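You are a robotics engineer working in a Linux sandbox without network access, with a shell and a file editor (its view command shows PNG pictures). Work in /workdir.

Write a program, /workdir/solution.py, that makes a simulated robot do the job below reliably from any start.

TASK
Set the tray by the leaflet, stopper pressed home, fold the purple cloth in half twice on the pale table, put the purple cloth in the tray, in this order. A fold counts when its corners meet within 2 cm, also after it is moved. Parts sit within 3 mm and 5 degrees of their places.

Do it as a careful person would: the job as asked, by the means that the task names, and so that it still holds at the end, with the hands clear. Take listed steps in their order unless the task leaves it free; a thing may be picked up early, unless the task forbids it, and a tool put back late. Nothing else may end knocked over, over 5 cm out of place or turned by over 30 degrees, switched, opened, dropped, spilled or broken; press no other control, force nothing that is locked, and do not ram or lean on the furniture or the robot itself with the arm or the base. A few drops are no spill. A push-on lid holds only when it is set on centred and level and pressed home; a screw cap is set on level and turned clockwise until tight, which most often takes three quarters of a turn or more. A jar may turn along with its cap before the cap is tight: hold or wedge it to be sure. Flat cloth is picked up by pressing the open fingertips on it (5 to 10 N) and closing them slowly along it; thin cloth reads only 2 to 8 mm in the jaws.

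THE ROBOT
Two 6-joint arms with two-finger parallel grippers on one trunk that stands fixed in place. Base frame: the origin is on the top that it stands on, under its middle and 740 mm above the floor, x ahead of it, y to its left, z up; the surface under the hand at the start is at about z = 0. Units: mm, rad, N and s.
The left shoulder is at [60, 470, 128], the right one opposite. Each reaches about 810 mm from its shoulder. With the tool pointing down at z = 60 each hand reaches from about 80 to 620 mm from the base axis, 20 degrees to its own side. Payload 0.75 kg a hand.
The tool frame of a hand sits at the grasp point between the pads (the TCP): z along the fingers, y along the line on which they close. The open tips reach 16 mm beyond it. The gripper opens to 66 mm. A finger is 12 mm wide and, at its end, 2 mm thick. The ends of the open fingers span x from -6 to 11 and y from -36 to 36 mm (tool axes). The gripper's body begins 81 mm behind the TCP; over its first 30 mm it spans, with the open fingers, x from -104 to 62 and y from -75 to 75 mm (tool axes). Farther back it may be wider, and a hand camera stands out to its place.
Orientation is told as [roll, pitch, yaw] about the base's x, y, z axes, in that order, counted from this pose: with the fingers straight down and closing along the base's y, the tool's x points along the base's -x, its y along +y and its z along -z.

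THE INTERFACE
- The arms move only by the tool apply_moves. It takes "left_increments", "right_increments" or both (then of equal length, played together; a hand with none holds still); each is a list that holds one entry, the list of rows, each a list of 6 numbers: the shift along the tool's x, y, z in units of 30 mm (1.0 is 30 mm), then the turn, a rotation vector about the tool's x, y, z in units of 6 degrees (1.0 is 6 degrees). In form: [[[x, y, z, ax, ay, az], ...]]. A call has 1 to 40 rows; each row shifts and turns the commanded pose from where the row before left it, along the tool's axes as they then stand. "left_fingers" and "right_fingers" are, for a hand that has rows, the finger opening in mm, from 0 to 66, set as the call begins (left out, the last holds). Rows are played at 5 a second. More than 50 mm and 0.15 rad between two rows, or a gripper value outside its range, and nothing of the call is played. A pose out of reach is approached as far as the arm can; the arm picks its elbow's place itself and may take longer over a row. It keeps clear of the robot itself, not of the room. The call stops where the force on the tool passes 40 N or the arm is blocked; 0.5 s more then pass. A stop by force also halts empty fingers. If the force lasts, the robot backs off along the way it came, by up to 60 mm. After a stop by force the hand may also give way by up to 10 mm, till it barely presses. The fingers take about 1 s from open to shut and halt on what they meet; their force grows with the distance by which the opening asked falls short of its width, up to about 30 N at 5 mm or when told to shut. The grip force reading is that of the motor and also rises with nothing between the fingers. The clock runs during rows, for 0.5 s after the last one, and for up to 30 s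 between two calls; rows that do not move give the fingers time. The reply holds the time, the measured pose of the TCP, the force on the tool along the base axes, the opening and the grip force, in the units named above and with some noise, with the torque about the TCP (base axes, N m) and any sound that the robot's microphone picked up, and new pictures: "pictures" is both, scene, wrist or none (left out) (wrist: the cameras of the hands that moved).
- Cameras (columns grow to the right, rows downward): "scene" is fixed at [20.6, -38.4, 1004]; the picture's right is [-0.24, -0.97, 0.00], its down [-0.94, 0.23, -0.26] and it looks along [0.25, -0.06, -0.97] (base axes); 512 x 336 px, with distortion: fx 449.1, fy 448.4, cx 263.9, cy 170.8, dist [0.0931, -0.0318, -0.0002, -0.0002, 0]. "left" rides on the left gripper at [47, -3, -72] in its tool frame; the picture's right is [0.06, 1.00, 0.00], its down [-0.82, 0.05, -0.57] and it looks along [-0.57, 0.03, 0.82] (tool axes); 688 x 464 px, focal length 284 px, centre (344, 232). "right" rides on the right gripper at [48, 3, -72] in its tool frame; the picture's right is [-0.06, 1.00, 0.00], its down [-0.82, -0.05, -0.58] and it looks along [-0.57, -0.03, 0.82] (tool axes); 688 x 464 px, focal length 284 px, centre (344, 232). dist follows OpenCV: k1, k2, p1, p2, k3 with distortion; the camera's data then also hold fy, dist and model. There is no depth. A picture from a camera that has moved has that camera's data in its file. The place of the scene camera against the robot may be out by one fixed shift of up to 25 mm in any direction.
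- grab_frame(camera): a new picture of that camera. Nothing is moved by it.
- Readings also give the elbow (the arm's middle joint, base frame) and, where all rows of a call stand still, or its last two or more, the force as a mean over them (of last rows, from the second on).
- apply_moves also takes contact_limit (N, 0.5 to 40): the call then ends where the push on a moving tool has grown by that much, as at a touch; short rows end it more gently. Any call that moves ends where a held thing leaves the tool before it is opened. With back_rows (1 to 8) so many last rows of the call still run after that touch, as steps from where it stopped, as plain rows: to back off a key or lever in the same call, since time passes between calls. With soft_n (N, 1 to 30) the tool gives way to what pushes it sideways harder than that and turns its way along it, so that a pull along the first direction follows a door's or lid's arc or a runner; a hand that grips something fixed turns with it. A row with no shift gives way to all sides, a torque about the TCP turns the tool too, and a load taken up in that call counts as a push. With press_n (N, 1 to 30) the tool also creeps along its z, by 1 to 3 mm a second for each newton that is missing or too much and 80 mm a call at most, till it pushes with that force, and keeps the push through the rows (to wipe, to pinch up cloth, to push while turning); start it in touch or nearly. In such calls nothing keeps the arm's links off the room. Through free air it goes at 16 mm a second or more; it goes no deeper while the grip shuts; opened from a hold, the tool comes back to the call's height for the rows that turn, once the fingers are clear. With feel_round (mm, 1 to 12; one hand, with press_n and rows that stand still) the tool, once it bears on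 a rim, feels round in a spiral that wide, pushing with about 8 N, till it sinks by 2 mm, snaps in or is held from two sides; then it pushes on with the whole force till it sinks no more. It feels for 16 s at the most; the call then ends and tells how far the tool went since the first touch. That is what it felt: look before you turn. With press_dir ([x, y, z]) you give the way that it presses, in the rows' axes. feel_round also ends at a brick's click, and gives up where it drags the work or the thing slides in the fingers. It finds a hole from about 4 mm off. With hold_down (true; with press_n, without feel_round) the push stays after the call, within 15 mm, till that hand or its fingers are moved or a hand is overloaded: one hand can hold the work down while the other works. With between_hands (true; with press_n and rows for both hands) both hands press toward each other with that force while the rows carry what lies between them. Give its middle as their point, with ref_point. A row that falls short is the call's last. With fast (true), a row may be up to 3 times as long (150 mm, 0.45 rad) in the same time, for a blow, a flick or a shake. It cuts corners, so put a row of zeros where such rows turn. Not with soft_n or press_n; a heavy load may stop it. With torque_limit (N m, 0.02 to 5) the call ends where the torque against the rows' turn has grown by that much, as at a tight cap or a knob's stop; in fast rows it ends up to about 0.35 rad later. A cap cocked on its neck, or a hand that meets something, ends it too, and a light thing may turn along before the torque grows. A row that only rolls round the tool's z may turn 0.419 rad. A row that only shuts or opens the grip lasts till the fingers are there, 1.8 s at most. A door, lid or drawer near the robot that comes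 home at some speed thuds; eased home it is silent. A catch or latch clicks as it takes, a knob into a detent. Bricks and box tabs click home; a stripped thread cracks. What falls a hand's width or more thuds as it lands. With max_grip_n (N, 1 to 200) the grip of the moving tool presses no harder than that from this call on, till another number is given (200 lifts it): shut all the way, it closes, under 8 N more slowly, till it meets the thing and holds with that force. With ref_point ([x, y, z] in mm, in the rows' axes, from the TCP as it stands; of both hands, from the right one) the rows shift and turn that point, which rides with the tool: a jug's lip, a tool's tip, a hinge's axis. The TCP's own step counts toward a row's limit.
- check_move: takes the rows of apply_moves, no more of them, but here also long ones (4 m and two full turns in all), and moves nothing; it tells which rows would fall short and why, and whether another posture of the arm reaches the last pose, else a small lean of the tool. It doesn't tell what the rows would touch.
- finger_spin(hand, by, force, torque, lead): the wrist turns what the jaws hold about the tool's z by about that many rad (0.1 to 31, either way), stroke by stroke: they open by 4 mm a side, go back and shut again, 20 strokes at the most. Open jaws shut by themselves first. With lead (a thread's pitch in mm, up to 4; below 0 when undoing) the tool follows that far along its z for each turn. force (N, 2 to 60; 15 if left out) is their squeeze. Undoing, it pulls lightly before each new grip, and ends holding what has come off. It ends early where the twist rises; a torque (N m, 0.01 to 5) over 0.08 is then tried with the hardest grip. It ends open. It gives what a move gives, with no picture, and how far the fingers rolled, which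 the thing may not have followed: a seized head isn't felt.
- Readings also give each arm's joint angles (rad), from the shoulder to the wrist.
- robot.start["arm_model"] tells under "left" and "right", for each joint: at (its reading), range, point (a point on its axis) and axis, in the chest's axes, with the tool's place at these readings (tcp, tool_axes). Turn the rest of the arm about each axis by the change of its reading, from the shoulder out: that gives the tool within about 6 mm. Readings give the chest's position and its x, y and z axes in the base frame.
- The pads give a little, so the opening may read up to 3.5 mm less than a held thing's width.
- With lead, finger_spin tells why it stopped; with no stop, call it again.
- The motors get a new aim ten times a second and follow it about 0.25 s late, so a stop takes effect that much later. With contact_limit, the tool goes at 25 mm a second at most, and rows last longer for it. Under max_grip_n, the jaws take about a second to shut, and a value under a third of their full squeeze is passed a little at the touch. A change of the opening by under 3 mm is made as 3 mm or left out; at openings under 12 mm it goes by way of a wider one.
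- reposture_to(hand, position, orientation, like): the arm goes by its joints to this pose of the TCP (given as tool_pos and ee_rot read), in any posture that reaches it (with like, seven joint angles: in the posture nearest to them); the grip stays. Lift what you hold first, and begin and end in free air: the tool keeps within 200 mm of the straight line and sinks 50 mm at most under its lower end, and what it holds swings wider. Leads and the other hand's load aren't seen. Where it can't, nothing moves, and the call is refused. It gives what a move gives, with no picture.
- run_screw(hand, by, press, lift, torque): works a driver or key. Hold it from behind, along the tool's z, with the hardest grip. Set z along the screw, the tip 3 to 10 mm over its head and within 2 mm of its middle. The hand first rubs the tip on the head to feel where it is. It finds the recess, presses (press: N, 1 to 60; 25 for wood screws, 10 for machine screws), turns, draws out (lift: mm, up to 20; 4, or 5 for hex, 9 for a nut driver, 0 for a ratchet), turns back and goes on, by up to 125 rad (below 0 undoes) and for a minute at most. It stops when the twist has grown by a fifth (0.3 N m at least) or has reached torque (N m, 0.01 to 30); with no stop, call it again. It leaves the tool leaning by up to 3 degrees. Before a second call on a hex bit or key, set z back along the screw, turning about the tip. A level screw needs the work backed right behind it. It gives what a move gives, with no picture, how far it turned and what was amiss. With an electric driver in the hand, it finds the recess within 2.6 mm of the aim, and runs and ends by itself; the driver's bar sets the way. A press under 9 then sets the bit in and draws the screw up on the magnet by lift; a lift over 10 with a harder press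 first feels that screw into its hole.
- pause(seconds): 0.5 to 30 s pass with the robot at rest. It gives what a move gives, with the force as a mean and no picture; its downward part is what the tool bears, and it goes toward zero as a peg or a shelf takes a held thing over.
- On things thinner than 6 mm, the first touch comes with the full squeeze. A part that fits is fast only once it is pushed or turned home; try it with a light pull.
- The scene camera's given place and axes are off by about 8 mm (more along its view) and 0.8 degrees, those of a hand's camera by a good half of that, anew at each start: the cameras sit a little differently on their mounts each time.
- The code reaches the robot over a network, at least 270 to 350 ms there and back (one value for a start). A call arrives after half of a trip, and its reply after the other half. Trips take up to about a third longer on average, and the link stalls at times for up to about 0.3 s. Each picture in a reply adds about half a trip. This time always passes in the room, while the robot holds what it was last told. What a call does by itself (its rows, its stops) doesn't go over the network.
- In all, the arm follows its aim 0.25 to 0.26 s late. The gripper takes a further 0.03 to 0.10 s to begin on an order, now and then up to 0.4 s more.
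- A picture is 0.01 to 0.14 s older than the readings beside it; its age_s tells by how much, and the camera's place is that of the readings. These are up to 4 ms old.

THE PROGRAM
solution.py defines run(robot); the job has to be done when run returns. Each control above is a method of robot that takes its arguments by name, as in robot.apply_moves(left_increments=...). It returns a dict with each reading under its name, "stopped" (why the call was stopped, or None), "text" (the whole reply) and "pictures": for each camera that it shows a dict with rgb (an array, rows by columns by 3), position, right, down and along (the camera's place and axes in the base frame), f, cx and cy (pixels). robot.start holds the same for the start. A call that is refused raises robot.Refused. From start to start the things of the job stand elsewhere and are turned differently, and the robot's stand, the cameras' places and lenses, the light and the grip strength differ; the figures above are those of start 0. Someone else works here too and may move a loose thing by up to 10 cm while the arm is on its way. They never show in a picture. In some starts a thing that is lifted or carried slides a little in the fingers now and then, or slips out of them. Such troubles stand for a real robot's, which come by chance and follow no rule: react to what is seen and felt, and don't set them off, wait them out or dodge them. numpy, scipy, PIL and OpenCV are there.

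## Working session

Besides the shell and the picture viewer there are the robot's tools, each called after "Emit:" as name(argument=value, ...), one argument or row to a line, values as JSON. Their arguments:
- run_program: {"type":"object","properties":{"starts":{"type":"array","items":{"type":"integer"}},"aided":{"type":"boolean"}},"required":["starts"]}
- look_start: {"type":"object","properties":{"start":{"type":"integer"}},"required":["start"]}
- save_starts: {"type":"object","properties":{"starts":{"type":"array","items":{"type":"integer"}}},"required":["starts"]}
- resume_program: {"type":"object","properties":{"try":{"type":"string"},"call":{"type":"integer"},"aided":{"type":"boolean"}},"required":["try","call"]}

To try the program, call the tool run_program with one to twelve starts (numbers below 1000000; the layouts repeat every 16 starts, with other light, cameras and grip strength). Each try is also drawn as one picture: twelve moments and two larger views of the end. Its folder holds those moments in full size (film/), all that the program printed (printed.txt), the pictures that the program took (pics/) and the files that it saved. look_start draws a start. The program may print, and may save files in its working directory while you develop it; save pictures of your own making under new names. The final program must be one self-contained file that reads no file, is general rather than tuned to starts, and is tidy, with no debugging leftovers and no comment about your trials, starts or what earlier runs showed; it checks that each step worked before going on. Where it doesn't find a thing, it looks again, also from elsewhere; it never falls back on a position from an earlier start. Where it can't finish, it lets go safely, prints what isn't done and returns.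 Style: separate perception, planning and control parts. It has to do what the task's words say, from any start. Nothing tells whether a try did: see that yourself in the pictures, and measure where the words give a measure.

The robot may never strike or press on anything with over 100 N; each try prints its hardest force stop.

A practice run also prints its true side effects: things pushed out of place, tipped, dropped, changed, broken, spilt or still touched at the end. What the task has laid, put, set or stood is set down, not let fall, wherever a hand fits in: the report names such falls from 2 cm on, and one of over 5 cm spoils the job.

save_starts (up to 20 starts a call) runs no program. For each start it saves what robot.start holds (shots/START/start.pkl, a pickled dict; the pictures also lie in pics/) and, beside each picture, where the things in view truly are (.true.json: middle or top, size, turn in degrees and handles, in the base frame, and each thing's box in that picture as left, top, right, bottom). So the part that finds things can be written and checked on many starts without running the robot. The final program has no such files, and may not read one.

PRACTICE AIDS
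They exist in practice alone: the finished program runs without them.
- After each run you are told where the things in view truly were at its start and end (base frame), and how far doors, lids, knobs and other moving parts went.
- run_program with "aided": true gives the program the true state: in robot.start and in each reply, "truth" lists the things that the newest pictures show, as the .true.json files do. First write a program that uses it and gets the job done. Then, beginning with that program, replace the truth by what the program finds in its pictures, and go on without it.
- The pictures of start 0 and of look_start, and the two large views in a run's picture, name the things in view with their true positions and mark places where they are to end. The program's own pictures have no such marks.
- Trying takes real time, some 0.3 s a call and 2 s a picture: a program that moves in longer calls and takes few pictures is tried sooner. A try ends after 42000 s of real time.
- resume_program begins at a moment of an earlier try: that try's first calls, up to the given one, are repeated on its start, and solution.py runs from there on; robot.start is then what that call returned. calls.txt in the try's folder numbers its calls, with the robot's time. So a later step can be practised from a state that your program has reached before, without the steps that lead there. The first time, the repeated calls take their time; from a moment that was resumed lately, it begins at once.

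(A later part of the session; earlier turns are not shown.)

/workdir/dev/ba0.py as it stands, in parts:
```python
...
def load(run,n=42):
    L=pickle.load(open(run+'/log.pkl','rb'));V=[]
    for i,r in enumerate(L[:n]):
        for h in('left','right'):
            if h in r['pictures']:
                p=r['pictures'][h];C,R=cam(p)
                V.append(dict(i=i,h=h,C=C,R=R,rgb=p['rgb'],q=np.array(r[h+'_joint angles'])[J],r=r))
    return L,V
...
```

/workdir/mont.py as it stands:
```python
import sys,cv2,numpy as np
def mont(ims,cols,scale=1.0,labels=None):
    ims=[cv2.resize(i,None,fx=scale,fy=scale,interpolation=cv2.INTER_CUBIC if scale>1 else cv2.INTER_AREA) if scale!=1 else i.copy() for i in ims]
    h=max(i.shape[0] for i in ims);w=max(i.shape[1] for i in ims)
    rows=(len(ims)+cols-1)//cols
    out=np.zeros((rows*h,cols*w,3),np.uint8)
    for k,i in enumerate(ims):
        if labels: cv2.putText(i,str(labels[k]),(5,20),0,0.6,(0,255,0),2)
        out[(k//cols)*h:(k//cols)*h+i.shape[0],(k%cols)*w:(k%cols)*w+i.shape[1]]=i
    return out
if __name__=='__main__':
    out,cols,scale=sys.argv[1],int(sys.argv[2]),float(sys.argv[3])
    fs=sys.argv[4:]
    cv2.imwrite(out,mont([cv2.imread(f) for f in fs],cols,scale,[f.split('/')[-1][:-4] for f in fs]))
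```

```bash
cd /workdir && cat src/20_calibration.py && cat src/60_control.py
```

```text
# =============================================================================
# Perception: pictures and self-calibration
# =============================================================================

TIP = 16.0              # the finger tips reach this far beyond the TCP
FULL_OPEN = 66.0


@dataclass
class View:
    """A hand camera's picture with the calibrated poses of camera and tool."""
    hand: str
    rgb: np.ndarray
    f: float
    centre: np.ndarray
    camera: Pose
    tool: Pose
    q: np.ndarray
    opening: float

    def project(self, points):
        local = self.camera.inverse().apply(points)
        return local[..., :2] / np.maximum(local[..., 2:], 1e-3) * self.f + self.centre

    def rays(self, pixels):
        flat = (np.asarray(pixels, float) - self.centre) / self.f
        return unit(np.concatenate([flat, np.ones_like(flat[..., :1])], -1) @ self.camera.R.T)

    def on_level(self, pixels, z):
        rays = self.rays(pixels)
        return self.camera.p + rays * (z - self.camera.p[2]) / np.minimum(rays[..., 2:], -1e-3)

    def clear_of_fingers(self):
        """Mask of the pixels that the hand's own fingers do not cover."""
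        mask = np.ones(self.rgb.shape[:2], np.uint8)
        half = self.opening / 2
        outline = np.array([(11, -2, 17), (-4, -2, 18), (-36, -3, -60), (-36, 70, -60),
                            (17, 70, -33), (17, 30, -29)], float)
        for side in (-1, 1):
            points = (outline + (0, half, 0)) * (1, side, 1)
            cv2.fillPoly(mask, [self.project(self.tool.apply(points)).astype(np.int32)], 0)
        return mask > 0


def nearest_to_rays(origins, rays, groups, count):
    """For each group of rays, the point that is closest to all of them."""
    across = np.eye(3) - rays[:, :, None] * rays[:, None, :]
    normal, rhs = np.tile(1e-6 * np.eye(3), (count, 1, 1)), np.zeros((count, 3))
    np.add.at(normal, groups, across)
    np.add.at(rhs, groups, np.einsum("nij,nj->ni", across, origins))
    return np.linalg.solve(normal, rhs[..., None])[..., 0]


def find_features(view):
    grey = cv2.cvtColor(view.rgb, cv2.COLOR_RGB2GRAY)
    grey = (255 * (grey / 255.0) ** 0.6).astype(np.uint8)
    sift = cv2.SIFT_create(1500, 3, 0.012, 12, 1.6, True)
    points, codes = sift.detectAndCompute(grey, view.clear_of_fingers().astype(np.uint8))
    if codes is None:
        return np.zeros((0, 2)), np.zeros(0), np.zeros((0, 128), np.float32)
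    return (np.array([k.pt for k in points]), np.array([k.size for k in points]),
            np.sqrt(codes / codes.sum(1, keepdims=True)))


def match_features(view_a, features_a, view_b, features_b):
    """Index pairs of the features that two views share."""
    (pixels_a, _, codes_a), (pixels_b, _, codes_b) = features_a, features_b
    if min(len(codes_a), len(codes_b)) < 10:
        return []
    gaps = np.sqrt(np.maximum(2 - 2 * codes_a @ codes_b.T, 0))
    i, j = np.arange(len(gaps)), gaps.argmin(1)
    best, second = np.partition(gaps, 1, axis=1)[:, :2].T
    baseline = unit(view_b.camera.p - view_a.camera.p)
    coplanar = np.abs(np.cross(view_a.rays(pixels_a), view_b.rays(pixels_b[j])) @ baseline) < 0.15
    keep = (gaps.argmin(0)[j] == i) & (best < 0.78 * second) & (best < 0.5) & coplanar
    i, j = i[keep], j[keep]
    if len(i) < 10:
        return []
    _, inliers = cv2.findEssentialMat((pixels_a[i] - view_a.centre) / view_a.f,
                                      (pixels_b[j] - view_b.centre) / view_b.f,
                                      np.eye(3), cv2.RANSAC, 0.999, 1.2 / view_a.f)
    if inliers is None or inliers.sum() < 10:
        return []
    return np.c_[i, j][inliers.ravel() > 0]


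def feature_tracks(views):
    """Sightings of scene points seen in three or more views: view, point, pixel, noise."""
    features = [find_features(view) for view in views]
    parent = {}

    def root(node):
        while parent.setdefault(node, node) != node:
            node = parent[node]
        return node

    for a, b in itertools.combinations(range(len(views)), 2):
        for i, j in match_features(views[a], features[a], views[b], features[b]):
            parent[root((a, i))] = root((b, j))
    tracks = {}
    for node in list(parent):
        tracks.setdefault(root(node), []).append(node)
    rows, count = [], 0
    for track in tracks.values():
        seen_in = [a for a, _ in track]
        track = [(a, i) for a, i in track if seen_in.count(a) == 1]
        if len(track) >= 3:
            rows += [(a, count, *features[a][0][i], features[a][1][i]) for a, i in track]
            count += 1
    rows = np.array(rows).reshape(-1, 5)
    return (rows[:, 0].astype(int), rows[:, 1].astype(int), rows[:, 2:4],
            np.hypot(0.4, 0.07 * rows[:, 4]))


class Calibration:
    """Bundle adjustment of both arms' joint offsets and camera mounts.

    Per hand the unknowns are six joint offsets, then the camera's shift and turn in tool axes;
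    each view has a small pose error of its own besides.
    """

    HAND_SPREAD = [0.03, 0.015, 0.015, 0.06, 0.03, 0.03, 4, 4, 4, 0.008, 0.008, 0.008]
    VIEW_SPREAD = [0.3, 0.3, 0.3, 0.001, 0.001, 0.001]

    def __init__(self, views, chains, mounts):
        self.views, self.chains, self.mounts = views, chains, mounts
        self.view_of, self.point_of, self.pixels, self.noise = feature_tracks(views)
        self.weights = 1 / np.array(self.HAND_SPREAD * 2 + self.VIEW_SPREAD * len(views)) ** 2
        self.unknowns = np.zeros(len(self.weights))
        self.points = self.errors = self.doubt = None

    def result(self, hand):
        """The joint offsets of an arm and its camera's pose on the tool."""
        own = self.unknowns[12 * HANDS.index(hand):][:12]
        mount = self.mounts[hand]
        return own[:6].copy(), Pose(mount.p + own[6:9], turn(own[9:]) @ mount.R)

    def _cameras(self):
        """Each view's camera, and how its shift and turn depend on the unknowns."""
        places, axes, slope = [], [], np.zeros((6 * len(self.views), len(self.unknowns)))
        for k, view in enumerate(self.views):
            offsets, mount = self.result(view.hand)
            tool, joint_axes, joint_points = self.chains[view.hand].links(view.q + offsets)
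            camera, own = tool @ mount, slice(24 + 6 * k, 30 + 6 * k)
            places.append(camera.p + self.unknowns[own][:3])
            axes.append(turn(self.unknowns[own][3:]) @ camera.R)
            block = slope[6 * k:6 * k + 6, 12 * HANDS.index(view.hand):]
            block[:3, :6] = np.cross(joint_axes, camera.p - joint_points).T
            block[3:, :6] = joint_axes.T
            block[:3, 6:9] = block[3:, 9:12] = tool.R
            slope[6 * k:6 * k + 6, own] = np.eye(6)
        return np.array(places), np.array(axes), slope

    def _step(self, tolerance):
        """One robust Gauss-Newton step, with the scene points eliminated."""
        places, axes, slope = self._cameras()
        v, p, n, m = self.view_of, self.point_of, len(self.views), len(self.points)
        f = np.array([view.f for view in self.views])[v, None]
        centre = np.array([view.centre for view in self.views])[v]
        reach = self.points[p] - places[v]
        local = np.einsum("nji,nj->ni", axes[v], reach)
        depth = np.maximum(local[:, 2:], 20)
        error = (local[:, :2] / depth * f + centre - self.pixels) / self.noise[:, None]
        self.errors = np.linalg.norm(error, axis=1)
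        trust = (local[:, 2] > 20) / np.sqrt(1 + (self.errors / tolerance) ** 2)
        lens = np.concatenate([np.tile(np.eye(2), (len(v), 1, 1)),
                               -(local[:, :2] / depth)[:, :, None]], 2) * (f / depth)[:, :, None]
        by_point = lens @ np.swapaxes(axes[v], 1, 2) * (trust / self.noise)[:, None, None]
        by_camera = np.concatenate([-by_point, by_point @ skew(reach)], 2)
        error = error * trust[:, None]

        point_normal, point_pull = np.tile(1e-4 * np.eye(3), (m, 1, 1)), np.zeros((m, 3))
        np.add.at(point_normal, p, np.swapaxes(by_point, 1, 2) @ by_point)
        np.add.at(point_pull, p, np.einsum("nij,ni->nj", by_point, error))
        camera_normal, camera_pull = np.zeros((n, 6, n, 6)), np.zeros((n, 6))
        np.add.at(camera_normal, (v, slice(None), v), np.swapaxes(by_camera, 1, 2) @ by_camera)
        np.add.at(camera_pull, v, np.einsum("nij,ni->nj", by_camera, error))
        link = np.zeros((m, n, 6, 3))
        link[p, v] = np.swapaxes(by_camera, 1, 2) @ by_point
        link, inverse = link.reshape(m, 6 * n, 3), np.linalg.inv(point_normal)
        scaled = (link @ inverse).transpose(1, 0, 2).reshape(6 * n, -1)
        link = link.transpose(1, 0, 2).reshape(6 * n, -1)

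        normal = slope.T @ (camera_normal.reshape(6 * n, -1) - scaled @ link.T) @ slope
        normal += np.diag(self.weights)
        pull = slope.T @ (camera_pull.ravel() - scaled @ point_pull.ravel())
        step = -np.linalg.solve(normal, pull + self.weights * self.unknowns)
        self.unknowns += step
        self.points -= np.einsum("nij,nj->ni", inverse,
                                 point_pull + (slope @ step @ link).reshape(m, 3))
        self.doubt = np.sqrt(np.diag(np.linalg.inv(normal))[:24]).reshape(2, 12)

    def _keep(self, good):
        good &= np.bincount(self.point_of[good], minlength=len(self.points))[self.point_of] >= 3
        kept, self.point_of = np.unique(self.point_of[good], return_inverse=True)
        self.view_of, self.pixels, self.noise = (self.view_of[good], self.pixels[good],
                                                 self.noise[good])
        self.points = self.points[kept]

    def solve(self):
        """Returns whether the pictures fix both arms well enough."""
        if len(self.view_of) < 300:
            return False
        places, axes, _ = self._cameras()
        rays = np.array([axes[k] @ np.append((pixel - self.views[k].centre) / self.views[k].f, 1)
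                         for k, pixel in zip(self.view_of, self.pixels)])
        self.points = nearest_to_rays(places[self.view_of], unit(rays), self.point_of,
                                      self.point_of.max() + 1)
        for k in range(20):
            self._step(max(1.5, 30 * 0.75 ** k))
        self._keep(self.errors < 3.5)
        for _ in range(6):
            self._step(1.5)
        return bool(self.doubt[:, 3].max() < 0.005 and self.doubt[:, 6:9].max() < 2.0)


# =============================================================================
# Control: the two arms
# =============================================================================

class Arm:
    """One arm: its calibration, its latest readings and the pose it is commanded to."""

    def __init__(self, name, start):
        self.name = name
        self.chain = Chain(start["arm_model"][name], np.array(start["chest position"]))
        self.offsets = np.zeros(6)
        self.read(start)
        picture = start["pictures"][name]
        axes = Rotation.from_matrix(np.c_[picture["right"], picture["down"], picture["along"]])
        self.nominal_mount = self.pose.inverse() @ Pose(np.array(picture["position"], float),
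                                                        axes.as_matrix())
        self.mount = self.nominal_mount
        self.drag = np.zeros(6)
        self.command = self.command_for(self.q, self.drag)
        self.goal = self.pose

    def read(self, reply):
        axes = Rotation.from_euler("xyz", reply[self.name + "_ee_rot"]).as_matrix() @ TOOL_DOWN
        q = self.chain.inverse(Pose(np.array(reply[self.name + "_tool_pos"], float), axes))
        told = np.array(reply[self.name + "_joint angles"])[Chain.JOINTS]
        self.q = q if q is not None and np.abs(q - told).max() < 0.02 else told
        self.opening = reply[self.name + "_opening"]
        self.grip = reply[self.name + "_finger_force"]
        self.force = np.array(reply.get(self.name + "_mean force",
                                        reply[self.name + "_wrist_force"]))

    @property
    def pose(self):
        return self.chain.forward(self.q + self.offsets)

    def joints_for(self, pose):
        q = self.chain.inverse(pose)
        return None if q is None else q - self.offsets

    def margin(self, pose):
        """How far a pose is from the arm's limits and from swinging the elbow back, in rad."""
        q = self.joints_for(pose)
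        if q is None:
            return -1.0
        elbow = self.chain.links(q)[2][2] - self.chain.shoulder
        outside = elbow[1] * np.sign(self.chain.shoulder[1])
        return min(self.chain.margin(q), (70 - outside) / 300, (elbow[0] + 170) / 300)

    def bearing(self, point):
        """The heading from the shoulder to a point."""
        return heading(np.asarray(point)[:2] - self.chain.shoulder[:2])

    def lag(self, q):
        """How far the joints trail their command: by the arm's weight, and by friction."""
        _, axes, points = self.chain.links(q)
        outward = np.cross(axes[1], UP)
        upper, fore = (points[2] - points[1]) @ outward, (points[4] - points[2]) @ outward
        load = (2.2 * upper + 1.3 * fore) / 1000
        return (np.array([0, -22 * load, -0.02 * fore, 0, 0, 0]) / 1000,
                np.array([2.3, 8.7 + 11 * abs(load), 7.5, 2.5, 3.3, 3.5]) / 1000)

    def command_for(self, q, drag):
        sag, friction = self.lag(q)
        return q + sag + drag * friction

    def commands_for(self, poses):
        """Joint commands along a path, each leading by the friction that it has to overcome."""
        commands, drag, last = [], self.drag.copy(), self.q.copy()
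        for pose in poses:
            q = self.joints_for(pose)
            if self.margin(pose) < 0.015:
                raise Unfinished(f"the {self.name} hand cannot reach {np.round(pose.p)}")
            moves = np.abs(q - last) > 0.0007
            drag[moves], last[moves] = np.sign(q - last)[moves], q[moves]
            commands.append(self.command_for(q, drag))
        return commands

    def rows_for(self, commands):
        rows, last = [], self.chain.forward(self.command)
        for command in commands:
            pose = self.chain.forward(command)
            step = last.inverse() @ pose
            rows.append([*map(float, step.p / 30), *map(float, turn_vector(step.R) / np.radians(6))])
            last = pose
        return rows

    def rebase(self, before, played):
        """After a free move, works out from the readings where in its dead band each joint is."""
        if played:
            change = played[-1] - played[max(len(played) - 3, 0)] if len(played) > 2 else 0 * before
            moved = self.q - before
            sliding = (np.abs(moved) > 0.0015) & (change * moved >= 0)
            sag, friction = self.lag(self.q)
            lag = (played[-1] - self.q - sag) / friction
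            self.drag = np.where(sliding, np.sign(moved), np.clip(lag, -1, 1))
        else:
            self.drag = np.zeros(6)
        self.command = self.command_for(self.q, self.drag)

    def view(self, picture, q=None):
        q = self.q if q is None else q
        tool = self.chain.forward(q + self.offsets)
        centre = np.array([picture["cx"], picture["cy"]]) - 0.5
        return View(self.name, picture["rgb"], picture["f"], centre, tool @ self.mount, tool, q,
                    self.opening)


class Rig:
    """Moves the arms along paths of true tool poses and takes their pictures."""

    MAX_ROWS = 40

    def __init__(self, robot):
        self.robot = robot
        self.arms = {hand: Arm(hand, robot.start) for hand in HANDS}
        self.reply = robot.start

    def _between(self, arm, a, b, share):
        """A pose on the straight line from a to b; the hand turns the way its wrist allows."""
        roll = 0.0
        qa, qb = arm.joints_for(a), arm.joints_for(b)
        if qa is not None and qb is not None:
            roll = (qb - qa)[5] * arm.chain.signs[5] - (qb - qa)[0] * arm.chain.signs[0]
        swing = turn_vector(b.R @ turn(-roll * UP) @ a.R.T)
        pose = Pose(a.p + share * (b.p - a.p), turn(share * swing) @ a.R @ turn(share * roll * UP))
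        return pose, abs(roll) + np.linalg.norm(swing)

    def _sample(self, paths, step):
        """Cuts the hands' paths into rows that are played together."""
        poses = {hand: [] for hand in paths}
        last = {hand: self.arms[hand].pose for hand in paths}
        for k in range(max(map(len, paths.values()))):
            goals = {hand: path[min(k, len(path) - 1)] for hand, path in paths.items()}
            count = int(np.ceil(max(
                max(dist(last[hand].p, goal.p) / step,
                    self._between(self.arms[hand], last[hand], goal, 1)[1] / 0.125, 0.1)
                for hand, goal in goals.items())))
            for hand, goal in goals.items():
                poses[hand] += [self._between(self.arms[hand], last[hand], goal, (i + 1) / count)[0]
                                for i in range(count)]
            last = goals
        return poses

    def _within_row_limits(self, commands):
        """Splits the rows that the allowance for friction has made too long."""
        result = {hand: [self.arms[hand].command] for hand in commands}
        for row in zip(*commands.values()):
            parts = 1
            for hand, command in zip(commands, row):
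                chain = self.arms[hand].chain
                step = chain.forward(result[hand][-1]).inverse() @ chain.forward(command)
                size = max(np.linalg.norm(step.p) / 48, np.linalg.norm(turn_vector(step.R)) / 0.145)
                parts = max(parts, int(np.ceil(size)))
            for hand, command in zip(commands, row):
                result[hand] += list(np.linspace(result[hand][-1], command, parts + 1)[1:])
        return {hand: list_[1:] for hand, list_ in result.items()}

    def _send(self, rows, fingers=None, **options):
        for hand in rows:
            options[hand + "_increments"] = [rows[hand]]
            if fingers and hand in fingers:
                options[hand + "_fingers"] = float(fingers[hand])
        self.reply = self.robot.apply_moves(**options)
        for arm in self.arms.values():
            arm.read(self.reply)
        return self.reply["stopped"] or ("out of reach" if "out of reach" in self.reply["text"]
                                         else None)

    def move(self, paths, step=35.0, rest=1, touching=False, fingers=None, **options):
        """Plays a path (a pose or a list of poses) per hand. Returns why it stopped, or None."""
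        paths = {hand: path if isinstance(path, list) else [path] for hand, path in paths.items()}
        commands = {hand: self.arms[hand].commands_for(poses)
                    for hand, poses in self._sample(paths, step).items()}
        commands = {hand: list_ + list_[-1:] * rest
                    for hand, list_ in self._within_row_limits(commands).items()}
        for first in range(0, len(next(iter(commands.values()))), self.MAX_ROWS):
            part = {hand: list_[first:first + self.MAX_ROWS] for hand, list_ in commands.items()}
            before = {hand: self.arms[hand].q for hand in part}
            stop = self._send({hand: self.arms[hand].rows_for(part[hand]) for hand in part},
                              fingers, **options)
            for hand in part:
                arm = self.arms[hand]
                arm.goal, arm.command = paths[hand][-1], part[hand][-1]
                if stop or not touching:
                    arm.rebase(before[hand], None if stop else part[hand][:len(part[hand]) - rest])
            if stop:
                return stop
        return None

    def settle(self, goals, tolerance=0.8, tries=4):
        """Nudges the hands until they are where they should be."""
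        for _ in range(tries):
            off = {hand: goal for hand, goal in goals.items()
                   if dist(self.arms[hand].pose.p, goal.p) > tolerance}
            if not off or self.move(off):
                return

    def fingers(self, openings, rows=3, **options):
        return self._send({hand: [[0.0] * 6] * rows for hand in openings}, openings, **options)

    def look(self, hand):
        return self.arms[hand].view(self.robot.grab_frame(camera=hand)["pictures"][hand])
```

```bash
cd /workdir && cat src/85_dev.py src/86_common.py && cat dev/e4.py && ls src/0*; cat src/0*
```

```text
import pickle, os, time
DEV = dict(n=0, views=[], log=[])
def keep(view, tag=""):
    DEV["n"] += 1
    name = f"d{DEV['n']:03d}_{tag}_{view.hand}"
    cv2.imwrite(name + ".png", view.rgb[:, :, ::-1])
    d = dict(view.__dict__); d.pop("rgb"); d["camera"] = (view.camera.p, view.camera.R); d["tool"] = (view.tool.p, view.tool.R)
    d["name"] = name; d["truth"] = DEV.get("truth"); d["clock"] = DEV.get("clock")
    DEV["views"].append(d)
    pickle.dump(DEV["views"], open("views.pkl", "wb"))
    return view
class Spy:
    def __init__(s, robot): s.r = robot; s.start = robot.start; s.Refused = robot.Refused; s.note(robot.start); s.n = 0
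    def note(s, r):
        if r.get("truth"): DEV["truth"] = {**(DEV.get("truth") or {}), **{t["name"]: t for t in r["truth"]}}
        if "clock" in r: DEV["clock"] = r["clock"]
    def __getattr__(s, k):
        f = getattr(s.r, k)
        def g(*a, **kw):
            r = f(*a, **kw); s.note(r); DEV["log"].append((k, kw, {a_: b for a_, b in r.items() if a_ not in ("pictures", "text")})); s.n += 1; DEV["calls"] = s.n
            if r.get("stopped") or "out of reach" in r["text"]: print("  [stop]", s.n, r.get("stopped"), [l for l in r["text"].split("\n") if "out of reach" in l])
            for l in r["text"].split("\n"):
                if "sound" in l or "heard" in l: print("  [snd]", s.n, l)
            return r
        return g
np.set_printoptions(precision=1, suppress=True, linewidth=200)
def say(*a): print(f"[{DEV.get('calls')} t={DEV.get('clock')}]", *a, flush=True)


def dump(): pickle.dump(DEV["log"], open("log.pkl", "wb"))
def save_cal(rig, name): pickle.dump({h: (a.offsets, a.mount.p, a.mount.R, a.nominal_mount.p, a.nominal_mount.R) for h, a in rig.arms.items()}, open(name, "wb"))
def load_cal(rig, name):
    for h, (o, p, R, p0, R0) in pickle.load(open(name, "rb")).items(): rig.arms[h].offsets, rig.arms[h].mount = o, Pose(p, R)
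def scene(rig, tag=""):
    DEV["n"] += 1
    cv2.imwrite(f"d{DEV['n']:03d}_{tag}_scene.png", rig.robot.grab_frame(camera="scene")["pictures"]["scene"]["rgb"][:, :, ::-1])
def corners(): return np.array(DEV["truth"]["purple cloth"]["own_corners"])
def cl(): t = DEV["truth"]["purple cloth"]; return f"corners {np.array(t['own_corners']).astype(int).tolist()} open {t['lies_open']} top {t['top_z']}"


def resumed(robot, cal):
    real = robot.start
    robot.start = pickle.load(open("/workdir/shots/0/start.pkl", "rb"))
    rig = Rig(robot); load_cal(rig, f"/workdir/runs/{cal}/cal.pkl")
    rig.reply = real if "left_tool_pos" in real else robot.pause(seconds=0.5)
    for a in rig.arms.values(): a.read(rig.reply); a.rebase(None, None); a.goal = a.pose
    return rig
SURVEY = [  # x, y toward own side, z, yaw toward own side, lean, lean heading
    (270, 230, 230, 0.0, 0.0, 0), (240, 140, 190, -0.9, 0.25, -0.5), (340, 320, 170, -1.2, 0.2, -1.2),
    (300, 250, 150, 0.3, 0.25, 0.0), (330, 200, 240, -1.5, 0.0, 0), (220, 170, 250, -0.3, 0.3, 0.6), (340, 190, 150, 0.6, -0.15, 0.2), (250, 320, 240, -0.6, -0.2, -0.8)]
def calibrate(rig):
    views = []
    for x, y, z, yaw, lean, tw in SURVEY:
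        g = {h: Pose(np.array([x, s * y - 30., z]), hand_axes(s * yaw, lean, s * tw)) for h, s in zip(HANDS, (1, -1))}
        rig.move(g, pictures="wrist")
        views += [keep(rig.arms[h].view(rig.reply["pictures"][h]), "survey") for h in HANDS]
    cal = Calibration(views, {h: a.chain for h, a in rig.arms.items()}, {h: a.nominal_mount for h, a in rig.arms.items()})
    print(cal.solve(), len(cal.points), len(cal.view_of))
    sc = np.array([57.3] * 6 + [1] * 3 + [57.3] * 3)
    with np.printoptions(precision=2): print(cal.unknowns[:24].reshape(2, 12) * sc)
    for h, a in rig.arms.items(): a.offsets, a.mount = cal.result(h)
    save_cal(rig, "cal.pkl")
def pinch(rig, spec, opening=35, z=60, depth=-2.5, slow=False, pics=False):
    """spec: hand -> (xy, yaw)"""
    P = lambda zz: {h: tips(xy, zz, reach(rig.arms[h], xy, 60, yaw).R) for h, (xy, yaw) in spec.items()}
    rig.move(P(z + 20), fingers={h: opening for h in spec})
    rig.move(P(25)); rig.settle(P(25), 1.5, 1)
    rig.move(P(depth), step=10, rest=2, touching=True)
    say("down", [(tipof(rig.arms[h]), rig.arms[h].force) for h in spec])
    if pics: [keep(rig.look(h), "down") for h in spec]
    rig.fingers({h: 0 for h in spec}, rows=5, max_grip_n=7 if slow else 200)
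    say("shut", [(tipof(rig.arms[h]), rig.arms[h].opening, rig.arms[h].grip) for h in spec])
    if pics: [keep(rig.look(h), "shut") for h in spec]
def let_go(rig, hands, opening=30, up=70):
    rig.fingers({h: opening for h in hands})
    rig.move({h: rig.arms[h].pose.shifted([0, 0, up]) for h in hands})
def look_down(rig, hands=HANDS, at_x=170):
    vs = []
    for h in hands:
        s = 1 if h == "left" else -1
        rig.move({h: Pose(np.array([at_x + 30, 60. * s, 270]), hand_axes(-0.2 * s))}, fingers={h: 66}, rest=3); vs.append(keep(rig.look(h)))
        rig.move({h: Pose(np.array([260, 230. * s, 230]), hand_axes(-1.2 * s))}); vs.append(keep(rig.look(h)))
    topview(vs); say(cl())
def topview(views, z=2.0, box=(40, 540, -330, 330)):
    xs, ys = np.arange(box[1], box[0], -1.0), np.arange(box[3], box[2], -1.0)
    P = np.stack([*np.meshgrid(xs, ys, indexing="ij"), np.full((len(xs), len(ys)), z)], -1)
    out = np.zeros(P.shape, np.uint8); best = np.zeros(P.shape[:2])
    for v in views:
        uv = v.project(P).astype(np.float32)
        im = cv2.remap(v.rgb, uv[..., 0], uv[..., 1], cv2.INTER_LINEAR)
        ok = cv2.remap(v.clear_of_fingers().astype(np.uint8), uv[..., 0], uv[..., 1], cv2.INTER_NEAREST) > 0
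        w = ok * (v.camera.p[2] / np.linalg.norm(P - v.camera.p, axis=-1))
        out[w > best] = im[w > best]; best = np.maximum(best, w)
    out = out[:, :, ::-1].copy()
    if DEV.get("truth"):
        for k, c in enumerate(corners()): cv2.putText(out, str(k), (int(box[3] - c[1]) - 4, int(box[1] - c[0]) + 4), 0, .45, (0, 255, 0), 1)
    for x in range(100, 600, 100): cv2.putText(out, str(x), (0, box[1] - x + 4), 0, .35, (0, 255, 255), 1)
    for y in range(-300, 400, 100): cv2.putText(out, str(y), (box[3] - y - 12, 10), 0, .35, (0, 255, 255), 1)
    DEV["n"] += 1; cv2.imwrite(f"d{DEV['n']:03d}_top.png", out)
def tips(xy, z, R): return Pose(at(xy, z) - R @ [2.5, 0, TIP], R)
def tipof(a): return a.pose.apply([2.5, 0, TIP])
def reach(a, xy, z, yaw):
    for lean in np.arange(0, 1.4, 0.05):
        p = tips(xy, z, hand_axes(yaw, lean, a.bearing(xy)))
        if a.margin(p) > 0.1: return p
    raise Unfinished("reach %s %s" % (xy, z))
def run(robot):
    robot = Spy(robot); rig = resumed(robot, "005_start11"); L, Rr = rig.arms["left"], rig.arms["right"]
    pinch(rig, {"right": (np.array([211, -62]) + 17 * along(0.2), 0.2)}, opening=26, pics=True)
    def both(x, z, w=120, yl=-0.7, yr=2.0): return {"left": reach(L, (x, w), z, yl), "right": reach(Rr, (x, -w), z, yr)}
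    def path(ps): return {h: [p[h] for p in ps] for h in HANDS}
    rig.move(path([both(260, 150, 105, yr=1), both(200, 320, 118)]), rest=6); say(cl(), L.opening, Rr.opening); scene(rig); keep(rig.look("left")); keep(rig.look("right"))
    rig.move(path([both(140, 280), both(140, 255), both(250, 125), both(400, 8)]), step=22); say(cl()); scene(rig)
    let_go(rig, HANDS); 
    rig.move({"right": Pose(np.array([260, -230., 230]), hand_axes(1.2))}); look_down(rig)ls: cannot access 'src/0*': No such file or directory
cat: 'src/0*': No such file or directory
```

```bash
cd /workdir && ls runs/009_start11 runs/009_start11/film && cat runs/009_start11/printed.txt && cat runs/009_start11/calls.txt | tail -25 && cat dev/e2.py dev/e3.py; cat shots/0/*scene*.true.json 2>/dev/null | head -c 3000; ls shots/0
```

```text
runs/009_start11:
calls.txt
d001_down_right.png
d002_shut_right.png
d003__scene.png
d004__left.png
d005__right.png
d006__scene.png
d007__left.png
d008__left.png
d009__right.png
d010__right.png
d011_top.png
film
film.png
pics
printed.txt
solution.py
views.pkl

runs/009_start11/film:
00_89s.png
01_95s.png
02_100s.png
03_111s.png
04_118s.png
05_124s.png
06_135s.png
07_138s.png
08_147s.png
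09_156s.png
10_167s.png
11_167s.png
[3 t=127.5] down [(array([229.1, -57.5,   2.5]), array([ 0.4,  1.3, 14.4]))]
[5 t=134.7] shut [(array([230.9, -56.6,   2.5]), 4.6, 4.7)]
  [stop] 7 stopped in row 3 (right hand): the held thing left the tool; the commanded pose is now the measured one []
[7 t=137.2] corners [[191, 27, 1], [411, -95, 1], [210, -65, 1], [330, 138, 69]] open 0.44 top 74.0 1.9 0.0
[11 t=146.5] corners [[173, 181, 1], [234, -28, 1], [156, 211, 1], [397, 123, 11]] open 0.41 top 57.0
[23 t=166.8] corners [[173, 181, 1], [234, -28, 1], [157, 211, 1], [400, 120, 8]] open 0.41 top 57.0
54 118.1 s grab_frame
55 121.2 s apply_moves
56 124.0 s apply_moves
57 125.6 s apply_moves
58 127.5 s apply_moves
59 127.8 s grab_frame
60 134.7 s apply_moves
61 135.0 s grab_frame
62 137.2 s apply_moves
63 137.5 s grab_frame
64 138.1 s grab_frame
65 138.6 s grab_frame
66 146.5 s apply_moves
67 146.9 s grab_frame
68 148.9 s apply_moves
69 150.6 s apply_moves
70 153.1 s apply_moves
71 156.2 s apply_moves
72 156.5 s grab_frame
73 159.6 s apply_moves
74 159.9 s grab_frame
75 163.4 s apply_moves
76 163.7 s grab_frame
77 166.8 s apply_moves
78 167.1 s grab_frame
def run(robot):
    robot = Spy(robot); rig = Rig(robot); L, Rr = rig.arms["left"], rig.arms["right"]
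    calibrate(rig)
    f = np.array(DEV["truth"]["teal flask"]["centre"]); R = hand_axes(-0.9)
    rig.move({"left": Pose(at(f, 130), R)}); keep(rig.look("left"), "flask")
    rig.move({"left": Pose(at(f, 45), R)}, step=20); rig.settle({"left": L.goal}); keep(rig.look("left"), "flask")
    rig.fingers({"left": 0}, rows=5); say(L.opening, L.grip); keep(rig.look("left"), "flask")
    rig.move({"left": [Pose(at(f, 120), R), Pose(at((480, 330), 120), R), Pose(at((480, 330), 44), R)]}); rig.fingers({"left": 66})
    rig.move({"left": [Pose(at((480, 330), 160), R), Pose(at((260, 120), 200), hand_axes(-0.3))]}); keep(rig.look("left"), "cloth")
    say(cl()); c = corners(); k = c[:, 1].argmax(); mid = np.array(DEV["truth"]["purple cloth"]["centre"])
    inward = unit((mid - c[k])[:2])
    g = pinch(rig, "left", c[k][:2] + 20 * inward, wrap(heading(inward) + np.pi / 2, np.pi))
    t = time.time()
    rig.move({"left": g.shifted([0, 0, 100])}); keep(rig.look("left"), "lift"); say(L.opening, cl())
    rig.move({"left": Pose(np.array([280, 0, 440.]), hand_axes(g.yaw, 0.85, L.bearing((280, 0)))), "right": Pose(np.array([300, -260, 230.]), hand_axes(np.pi / 2, 0.7))}, rest=5)
    keep(rig.look("left"), "lift"); keep(rig.look("right"), "lift"); scene(rig); say(L.opening, cl(), time.time() - t)
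    dump()
def run(robot):
    robot = Spy(robot); rig = resumed(robot, "005_start11"); L, Rr = rig.arms["left"], rig.arms["right"]
    g = L.pose
    t = time.time()
    rig.move({"left": g.shifted([0, 0, 100])}, fingers={"left": 0}); keep(rig.look("left"), "lift"); say(L.opening, L.grip, cl())
    rig.move({"left": Pose(np.array([280, 30, 440.]), hand_axes(g.yaw, 0.85, L.bearing((280, 0)))), "right": Pose(np.array([300, -230, 230.]), hand_axes(np.pi / 2, 0.7))}, rest=5)
    keep(rig.look("left"), "lift"); keep(rig.look("right"), "lift"); scene(rig); say(L.opening, cl(), time.time() - t)
    # lay down by dragging
    R = hand_axes(g.yaw, 0.85, L.bearing((280, 0)))
    rig.move({"right": Pose(np.array([300, -330, 230.]), hand_axes(0))})
    rig.move({"left": [Pose(np.array([260, -130, 400.]), hand_axes(g.yaw, 1.0, L.bearing((280, 0)))), Pose(np.array([260, -130, 340.]), R), Pose(np.array([260, 0, 170.]), hand_axes(g.yaw, 0.3, L.bearing((280, 0)))), Pose(np.array([260, 180, 25.]), hand_axes(g.yaw))]}, step=25)
    scene(rig); say(L.opening, cl(), time.time() - t)
    rig.fingers({"left": 40})
    rig.move({"left": [L.pose.shifted([0, 0, 100]), Pose(np.array([280, 30, 250.]), hand_axes(0, -0.25))]}, fingers={"left": 66}); keep(rig.look("left"), "laid"); scene(rig); say(cl())
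    dump()
pics
start.pkl
```

Emit:
look_start(
  start=11,
)

```text
clock: 0.0
left_tool_pos: [333.9, 118.6, 211.8]
left_ee_rot: [0.011, 0.007, 0.0]
left_wrist_force: [-0.9, 0.7, -1.0]
left_ft_torque: [-0.05, -0.01, 0.0]
left_opening: 66.1
left_finger_force: 0.1
left_joint angles: [0.909, 0.312, 0.0, 1.206, 0.0, 1.637, 0.908]
left_elbow: [151.0, 353.0, 395.1]
right_tool_pos: [315.1, -161.2, 246.2]
right_ee_rot: [-0.009, 0.01, 0.002]
right_wrist_force: [1.2, -0.1, 0.2]
right_ft_torque: [0.02, -0.01, 0.0]
right_opening: 66.1
right_finger_force: 0.1
right_joint angles: [0.88, 0.154, 0.0, 1.314, 0.003, 1.686, 0.876]
right_elbow: [127.0, -389.0, 414.9]
chest position: [-0.1, -0.0, 128.1]
chest axes: [[1.0, 0.0004, 0.0], [-0.0004, 1.0, 0.0], [0.0, 0.0, 1.0]]
pictures: runs/010_start11/pics/000_scene.png, runs/010_start11/pics/000_right.png, runs/010_start11/pics/000_left.png
```

View /workdir/runs/010_start11/pics/000_scene.png

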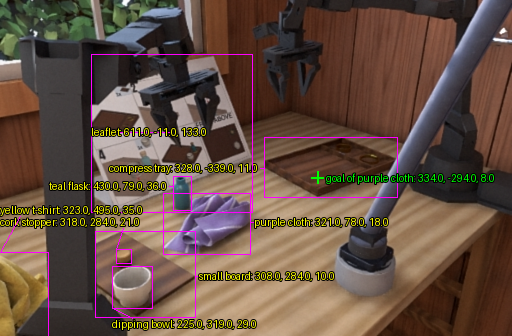

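```bash
cd /workdir && python3 mont.py v/a.png 2 1 runs/009_start11/d001_down_right.png runs/009_start11/d002_shut_right.png runs/009_start11/d007__left.png runs/009_start11/d008__left.png; cat shots/0/pics/*scene*.true.json | head -c 2500
```

```text
{"time_s": 0.0, "things": [{"name": "compress tray", "centre": [320.0, -365.0, 11.0], "size": [300.0, 210.0, 22.0], "yaw": -94.0, "tilt": 0, "foot_top_z": [0.0, 22.0], "box": [297, 90, 443, 190]}, {"name": "teal flask", "centre": [435.0, 15.0, 36.0], "size": [36.0, 36.0, 72.0], "yaw": 173.0, "tilt": 0, "foot_top_z": [0.0, 72.0], "box": [192, 114, 208, 136]}, {"name": "dipping bowl", "centre": [394.0, 180.0, 25.0], "size": [58.0, 58.0, 42.0], "yaw": 92.0, "tilt": 12, "foot_top_z": [-3.0, 54.0], "box": [121, 147, 147, 169]}, {"name": "cork stopper", "centre": [317.0, 234.0, 21.0], "size": [25.0, 25.0, 22.0], "yaw": -66.0, "tilt": 0, "foot_top_z": [10.0, 33.0], "box": [109, 188, 122, 200]}, {"name": "purple cloth", "centre": [379.0, -25.0, 21.0], "corners": [[286.0, 13.0, 11.0], [365.0, -100.0, 5.0], [445.0, -55.0, 3.0], [369.0, 97.0, 2.0]], "top_z": 65.0, "own_corners": [[407.0, 13.0, 3.0], [388.0, -100.0, 1.0], [336.0, 37.0, 21.0], [369.0, 97.0, 2.0]], "lies_open": 0.22, "box": [174, 118, 255, 186]}, {"name": "pale table", "top": [335.0, -60.0, 0.0], "size": [1250.0, 810.0], "yaw": -90.0}, {"name": "tray", "top": [324.0, -320.0, 8.0], "size": [198.0, 198.0], "yaw": -94.0}, {"name": "leaflet", "centre": [593.0, -53.0, 133.0], "size": [420.0, 193.0, 265.0], "yaw": -95.0, "tilt": 0, "foot_top_z": [0.0, 265.0], "box": [92, -3, 304, 103]}, {"name": "small board", "centre": [308.0, 230.0, 10.0], "size": [120.0, 220.0, 20.0], "yaw": -66.0, "tilt": 0, "foot_top_z": [0.0, 20.0], "box": [86, 159, 170, 254]}, {"name": "yellow t-shirt",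 "centre": [324.0, 445.0, 35.0], "corners": [[231.0, 511.0, 3.0], [295.0, 351.0, 2.0], [412.0, 381.0, 26.0], [353.0, 539.0, 2.0]], "top_z": 122.0, "own_corners": [[263.0, 443.0, 2.0], [320.0, 448.0, 1.0], [357.0, 352.0, 1.0], [280.0, 516.0, 1.0]], "lies_open": 0.19, "neck": [407.0, 431.0, 2.0], "box": [-5, 169, 60, 217]}]}
```

View /workdir/v/a.png

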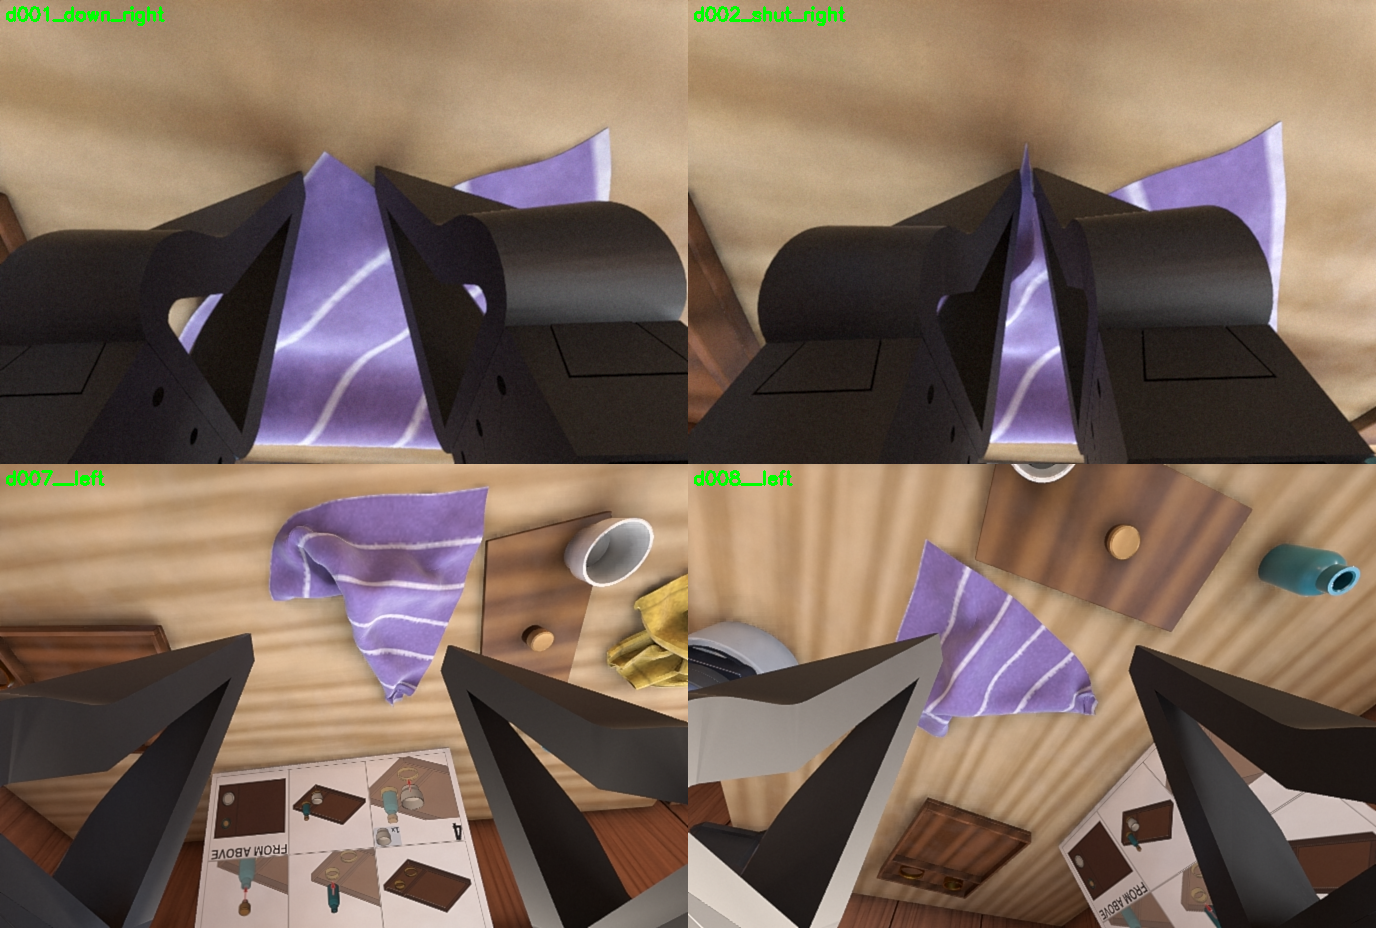

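```bash
cd /workdir && for r in 005 006 007 008; do echo == $r; cat runs/${r}_start11/printed.txt | cut -c1-220; grep -n "max_grip" runs/${r}_start11/solution.py; done; cat runs/008_start11/calls.txt | sed -n 36,56p; ls -la --time-style=full-iso runs/003_start*/printed.txt runs/003_start*/solution.py
```

```text
== 005
True 290 1085
[[-2.33 -0.16 -0.01  7.08 -1.75  0.36 -0.64 -2.46 -1.5  -0.45  0.31  0.  ]
 [ 1.1  -0.11  0.19 -3.98 -1.98  1.59 -0.17  1.81 -5.64  0.08  0.2   0.09]]
[17 t=45.7] 33.8 29.1
[22 t=55.6] corners [[363, 110, 1], [337, -11, 1], [326, 122, 30], [320, 204, 3]] open 0.24 top 57.0
[25 t=61.7] down [320.1 183.4   0.1] [ 0.3  0.1 10.5]
[27 t=66.3] slow [319.2 179.9   0.3] [-0.1 -1.9 13. ] 2.3 11.3
[28 t=67.8] shut [319.2 179.9   0.3] [-1.  -1.6 15. ] 2.3 11.4
Traceback (most recent call last):
  File "solution.py", line 639, in run
    rig.move({"left": g.shifted([0, 0, 100])}); keep(rig.look("left"), "lift"); say(L.opening, cl())
    ~~~~~~~~^^^^^^^^^^^^^^^^^^^^^^^^^^^^^^^^^^
  File "solution.py", line 531, in move
    stop = self._send({hand: self.arms[hand].rows_for(part[hand]) for hand in part},
  File "solution.py", line 516, in _send
    self.reply = self.robot.apply_moves(**options)
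                 ~~~~~~~~~~~~~~~~~~~~~~^^^^^^^^^^^
  File "solution.py", line 576, in g
    r = f(*a, **kw); s.note(r); DEV["log"].append((k, kw, {a_: b for a_, b in r.items() if a_ not in ("pictures", "text")})); s.n += 1; DEV["calls"] = s.n
Refused: row 1 steps farther than a row can; nothing moved
620:        rig.fingers({h: 0}, rows=6, max_grip_n=7)
622:    rig.fingers({h: 0}, rows=3, max_grip_n=200)
== 006
[2 t=69.4] 1.9 11.1 corners [[365, 110, 1], [337, -11, 1], [248, 127, 26], [315, 188, 97]] open 0.29 top 99.0
[6 t=75.3] 1.9 corners [[244, 57, 188], [320, -35, 72], [211, 103, 180], [277, 31, 435]] open 0.17 top 443.0 22.574426412582397
[9 t=88.8] 1.9 corners [[237, 18, 1], [286, -172, 1], [198, 78, 1], [256, 186, 18]] open 0.52 top 43.0 49.13213109970093
Traceback (most recent call last):
  File "solution.py", line 661, in run
    rig.move({"left": [L.pose.shifted([0, 0, 100]), Pose(np.array([280, 30, 250.]), hand_axes(0, -0.25))]}, fingers={"left": 66}); keep(rig.look("left"), "laid"); scene(rig); say(cl())
    ~~~~~~~~^^^^^^^^^^^^^^^^^^^^^^^^^^^^^^^^^^^^^^^^^^^^^^^^^^^^^^^^^^^^^^^^^^^^^^^^^^^^^^^^^^^^^^^^^^^^^^^^^^^^^^^^^^^^^^^^^^^^^
  File "solution.py", line 539, in move
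    commands = {hand: self.arms[hand].commands_for(poses)
                      ~~~~~~~~~~~~~~~~~~~~~~~~~~~~^^^^^^^
  File "solution.py", line 439, in commands_for
    raise Unfinished(f"the {self.name} hand cannot reach {np.round(pose.p)}")
<run_path>.Unfinished: the left hand cannot reach [280.  30. 250.]
642:        rig.fingers({h: 0}, rows=6, max_grip_n=7)
644:    rig.fingers({h: 0}, rows=3, max_grip_n=200)
== 007
[4 t=96.8] corners [[237, 18, 1], [286, -172, 1], [198, 78, 1], [256, 186, 18]] open 0.52 top 42.0
642:        rig.fingers({h: 0}, rows=6, max_grip_n=7)
644:    rig.fingers({h: 0}, rows=3, max_grip_n=200)
== 008
[4 t=96.6] down [(array([ 231.7, -102.8,    2.4]), array([ 0.1,  0.7, 14.5]))]
[6 t=99.8] shut [(array([ 233.1, -103.2,    2.5]), 1.5, 29.6)]
[8 t=104.4] corners [[218, 21, 74], [175, -149, 226], [176, -47, 131], [198, 155, 291]] open 0.28 top 299.0 1.9 1.5
[12 t=110.7] corners [[191, 30, 1], [409, -97, 1], [212, -62, 1], [373, 157, 24]] open 0.47 top 34.0
[19 t=121.2] corners [[191, 30, 1], [410, -96, 1], [211, -62, 1], [373, 157, 24]] open 0.47 top 33.0
642:    rig.fingers({h: 0 for h in spec}, rows=5, max_grip_n=7 if slow else 200)
36 88.8 s apply_moves
37 89.2 s grab_frame
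38 92.0 s apply_moves
39 93.4 s apply_moves
40 94.7 s apply_moves
41 96.6 s apply_moves
42 96.9 s grab_frame
43 99.8 s apply_moves
44 100.1 s grab_frame
45 104.4 s apply_moves
46 104.7 s grab_frame
47 105.3 s grab_frame
48 105.8 s grab_frame
49 110.7 s apply_moves
50 111.0 s grab_frame
51 113.0 s apply_moves
52 114.7 s apply_moves
53 117.8 s apply_moves
54 118.1 s grab_frame
55 121.2 s apply_moves
56 121.5 s grab_frame
-rw-r--r-- 1 agent agent    0 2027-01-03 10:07:02.530444838 +0000 runs/003_start0/printed.txt
-rw-r--r-- 1 agent agent 4137 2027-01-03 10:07:02.231765397 +0000 runs/003_start0/solution.py
-rw-r--r-- 1 agent agent    0 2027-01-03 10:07:02.623765416 +0000 runs/003_start14/printed.txt
-rw-r--r-- 1 agent agent 4137 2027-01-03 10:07:02.340115184 +0000 runs/003_start14/solution.py
-rw-r--r-- 1 agent agent    0 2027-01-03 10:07:02.860651240 +0000 runs/003_start3/printed.txt
-rw-r--r-- 1 agent agent 4137 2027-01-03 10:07:02.565547410 +0000 runs/003_start3/solution.py
```

```bash
cd /workdir && python3 - <<'E'
import json,glob
for s in range(16):
    T={}
    for f in glob.glob(f'shots/{s}/pics/*.true.json'):
        for t in json.load(open(f))['things']: T[t['name']]=t
    g=lambda n:(lambda t:'-' if t is None else (tuple(int(x) for x in t.get('centre',t.get('top'))),int(t.get('yaw',0)),t.get('tilt','')))(T.get(n))
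    print(s,'fl',g('teal flask'),'bw',g('dipping bowl'),'cl',g('purple cloth')[0],'bd',g('small board')[:2],'tr',g('compress tray')[:2],'lf',g('leaflet')[:2])
E
python3 - <<'E'
import pickle
s=pickle.load(open('/workdir/shots/0/start.pkl','rb'))
print(s['arm_model']['left'])
E
```

```text
0 fl ((435, 15, 36), 173, 0) bw ((394, 180, 25), 92, 12) cl (379, -25, 21) bd ((308, 230, 10), -66) tr ((320, -365, 11), -94) lf ((593, -53, 133), -95)
1 fl ((449, 25, 36), 4, 0) bw ((330, 74, 21), -16, 0) cl (376, -6, 21) bd ((311, 238, 10), -88) tr ((357, -372, 11), -82) lf ((615, -41, 133), -91)
2 fl ((424, -4, 36), 23, 0) bw ((205, 243, 29), -119, 0) cl (326, -6, 20) bd ((308, 243, 10), -94) tr ((313, -361, 11), -87) lf ((615, -70, 133), -92)
3 fl ((365, 183, 44), 147, 0) bw ((443, 32, 21), 80, 0) cl (350, 4, 19) bd ((328, 239, 10), -93) tr ((347, -368, 11), -87) lf ((616, -51, 133), -92)
4 fl ((297, 60, 36), -54, 0) bw ((127, 196, 26), 51, 15) cl (261, -40, 18) bd ((253, 191, 10), -94) tr ((292, -400, 11), -82) lf ((573, -126, 133), -93)
5 fl ((234, 309, 18), -9, 90) bw ((447, -65, 21), -150, 0) cl (298, -55, 18) bd ((296, 187, 10), -99) tr ((355, -409, 11), -110) lf ((620, -110, 133), -90)
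6 fl ((332, 104, 36), 133, 0) bw ((150, 269, 25), 61, 12) cl (324, -19, 17) bd ((280, 248, 10), -93) tr ((289, -339, 11), -94) lf ((578, -62, 133), -89)
7 fl ((334, 143, 36), 156, 0) bw ((170, 300, 29), 126, 0) cl (329, 91, 20) bd ((272, 286, 10), -84) tr ((285, -337, 11), -76) lf ((574, -13, 133), -91)
8 fl ((454, -149, 36), -117, 0) bw ((176, 245, 21), 144, 0) cl (405, -44, 20) bd ((349, 259, 10), -89) tr ((332, -377, 11), -99) lf ((614, -38, 133), -94)
9 fl ((441, 89, 36), -48, 0) bw ((367, 196, 21), 93, 0) cl (333, 76, 19) bd ((351, 308, 10), -90) tr ((312, -330, 11), -82) lf ((617, -13, 133), -93)
10 fl ((387, 315, 44), -94, 0) bw ((319, 86, 21), -27, 0) cl (381, -8, 21) bd ((317, 247, 10), -77) tr ((357, -367, 11), -71) lf ((625, -62, 133), -92)
11 fl ((430, 79, 36), -140, 0) bw ((225, 319, 29), -139, 0) cl (321, 78, 18) bd ((308, 284, 10), -85) tr ((328, -339, 11), -98) lf ((611, -11, 133), -89)
12 fl ((387, 21, 36), 102, 0) bw ((246, 214, 29), 7, 0) cl (371, -74, 19) bd ((307, 185, 10), -79) tr ((351, -408, 11), -72) lf ((624, -122, 133), -88)
13 fl ((389, -100, 36), -127, 0) bw ((417, 54, 21), -152, 0) cl (362, -15, 20) bd ((344, 244, 10), -88) tr ((342, -385, 11), -85) lf ((620, -60, 133), -90)
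14 fl ((415, 35, 36), -99, 0) bw ((291, 94, 21), -151, 0) cl (311, -47, 20) bd ((304, 233, 10), -88) tr ((312, -353, 11), -91) lf ((558, -69, 133), -93)
15 fl ((472, -31, 17), 67, 91) bw ((206, 246, 29), -36, 0) cl (367, 41, 19) bd ((304, 233, 10), -93) tr ((310, -362, 11), -79) lf ((634, -87, 133), -90)
{'at': [0.97285, 0.67544, 0.0, 0.61156, -0.00017, 1.87204, 0.97145], 'range': [[-3.05433, 3.05433], [-1.81514, 1.22173], [0.0, 0.0], [0.03491, 3.10669], [-3.05433, 3.05433], [-1.8326, 2.19911], [-3.05433, 3.05433]], 'point': [[60.0, 470.0, -48.0], [60.0, 470.0, 0.0], [60.0, 470.0, 0.0], [191.8, 276.6, 196.9], [299.9, 117.9, 252.9], [353.9, 38.6, 280.9], [352.9, 40.1, 176.2]], 'axis': [[0.0, 0.0, -1.0], [0.8264, 0.563, 0.0], [0.0, 0.0, 0.0], [0.8264, 0.563, 0.0], [-0.5405, 0.7934, -0.28], [0.8264, 0.563, 0.0001], [0.0098, -0.0145, 0.9998]], 'slides': [False, False, False, False, False, False, False], 'tcp': [352.0, 41.5, 81.2], 'tool_axes': [[-1.0, 0.0004, 0.009], [0.0005, 0.9999, 0.0145], [-0.009, 0.0145, -0.9999]]}
```

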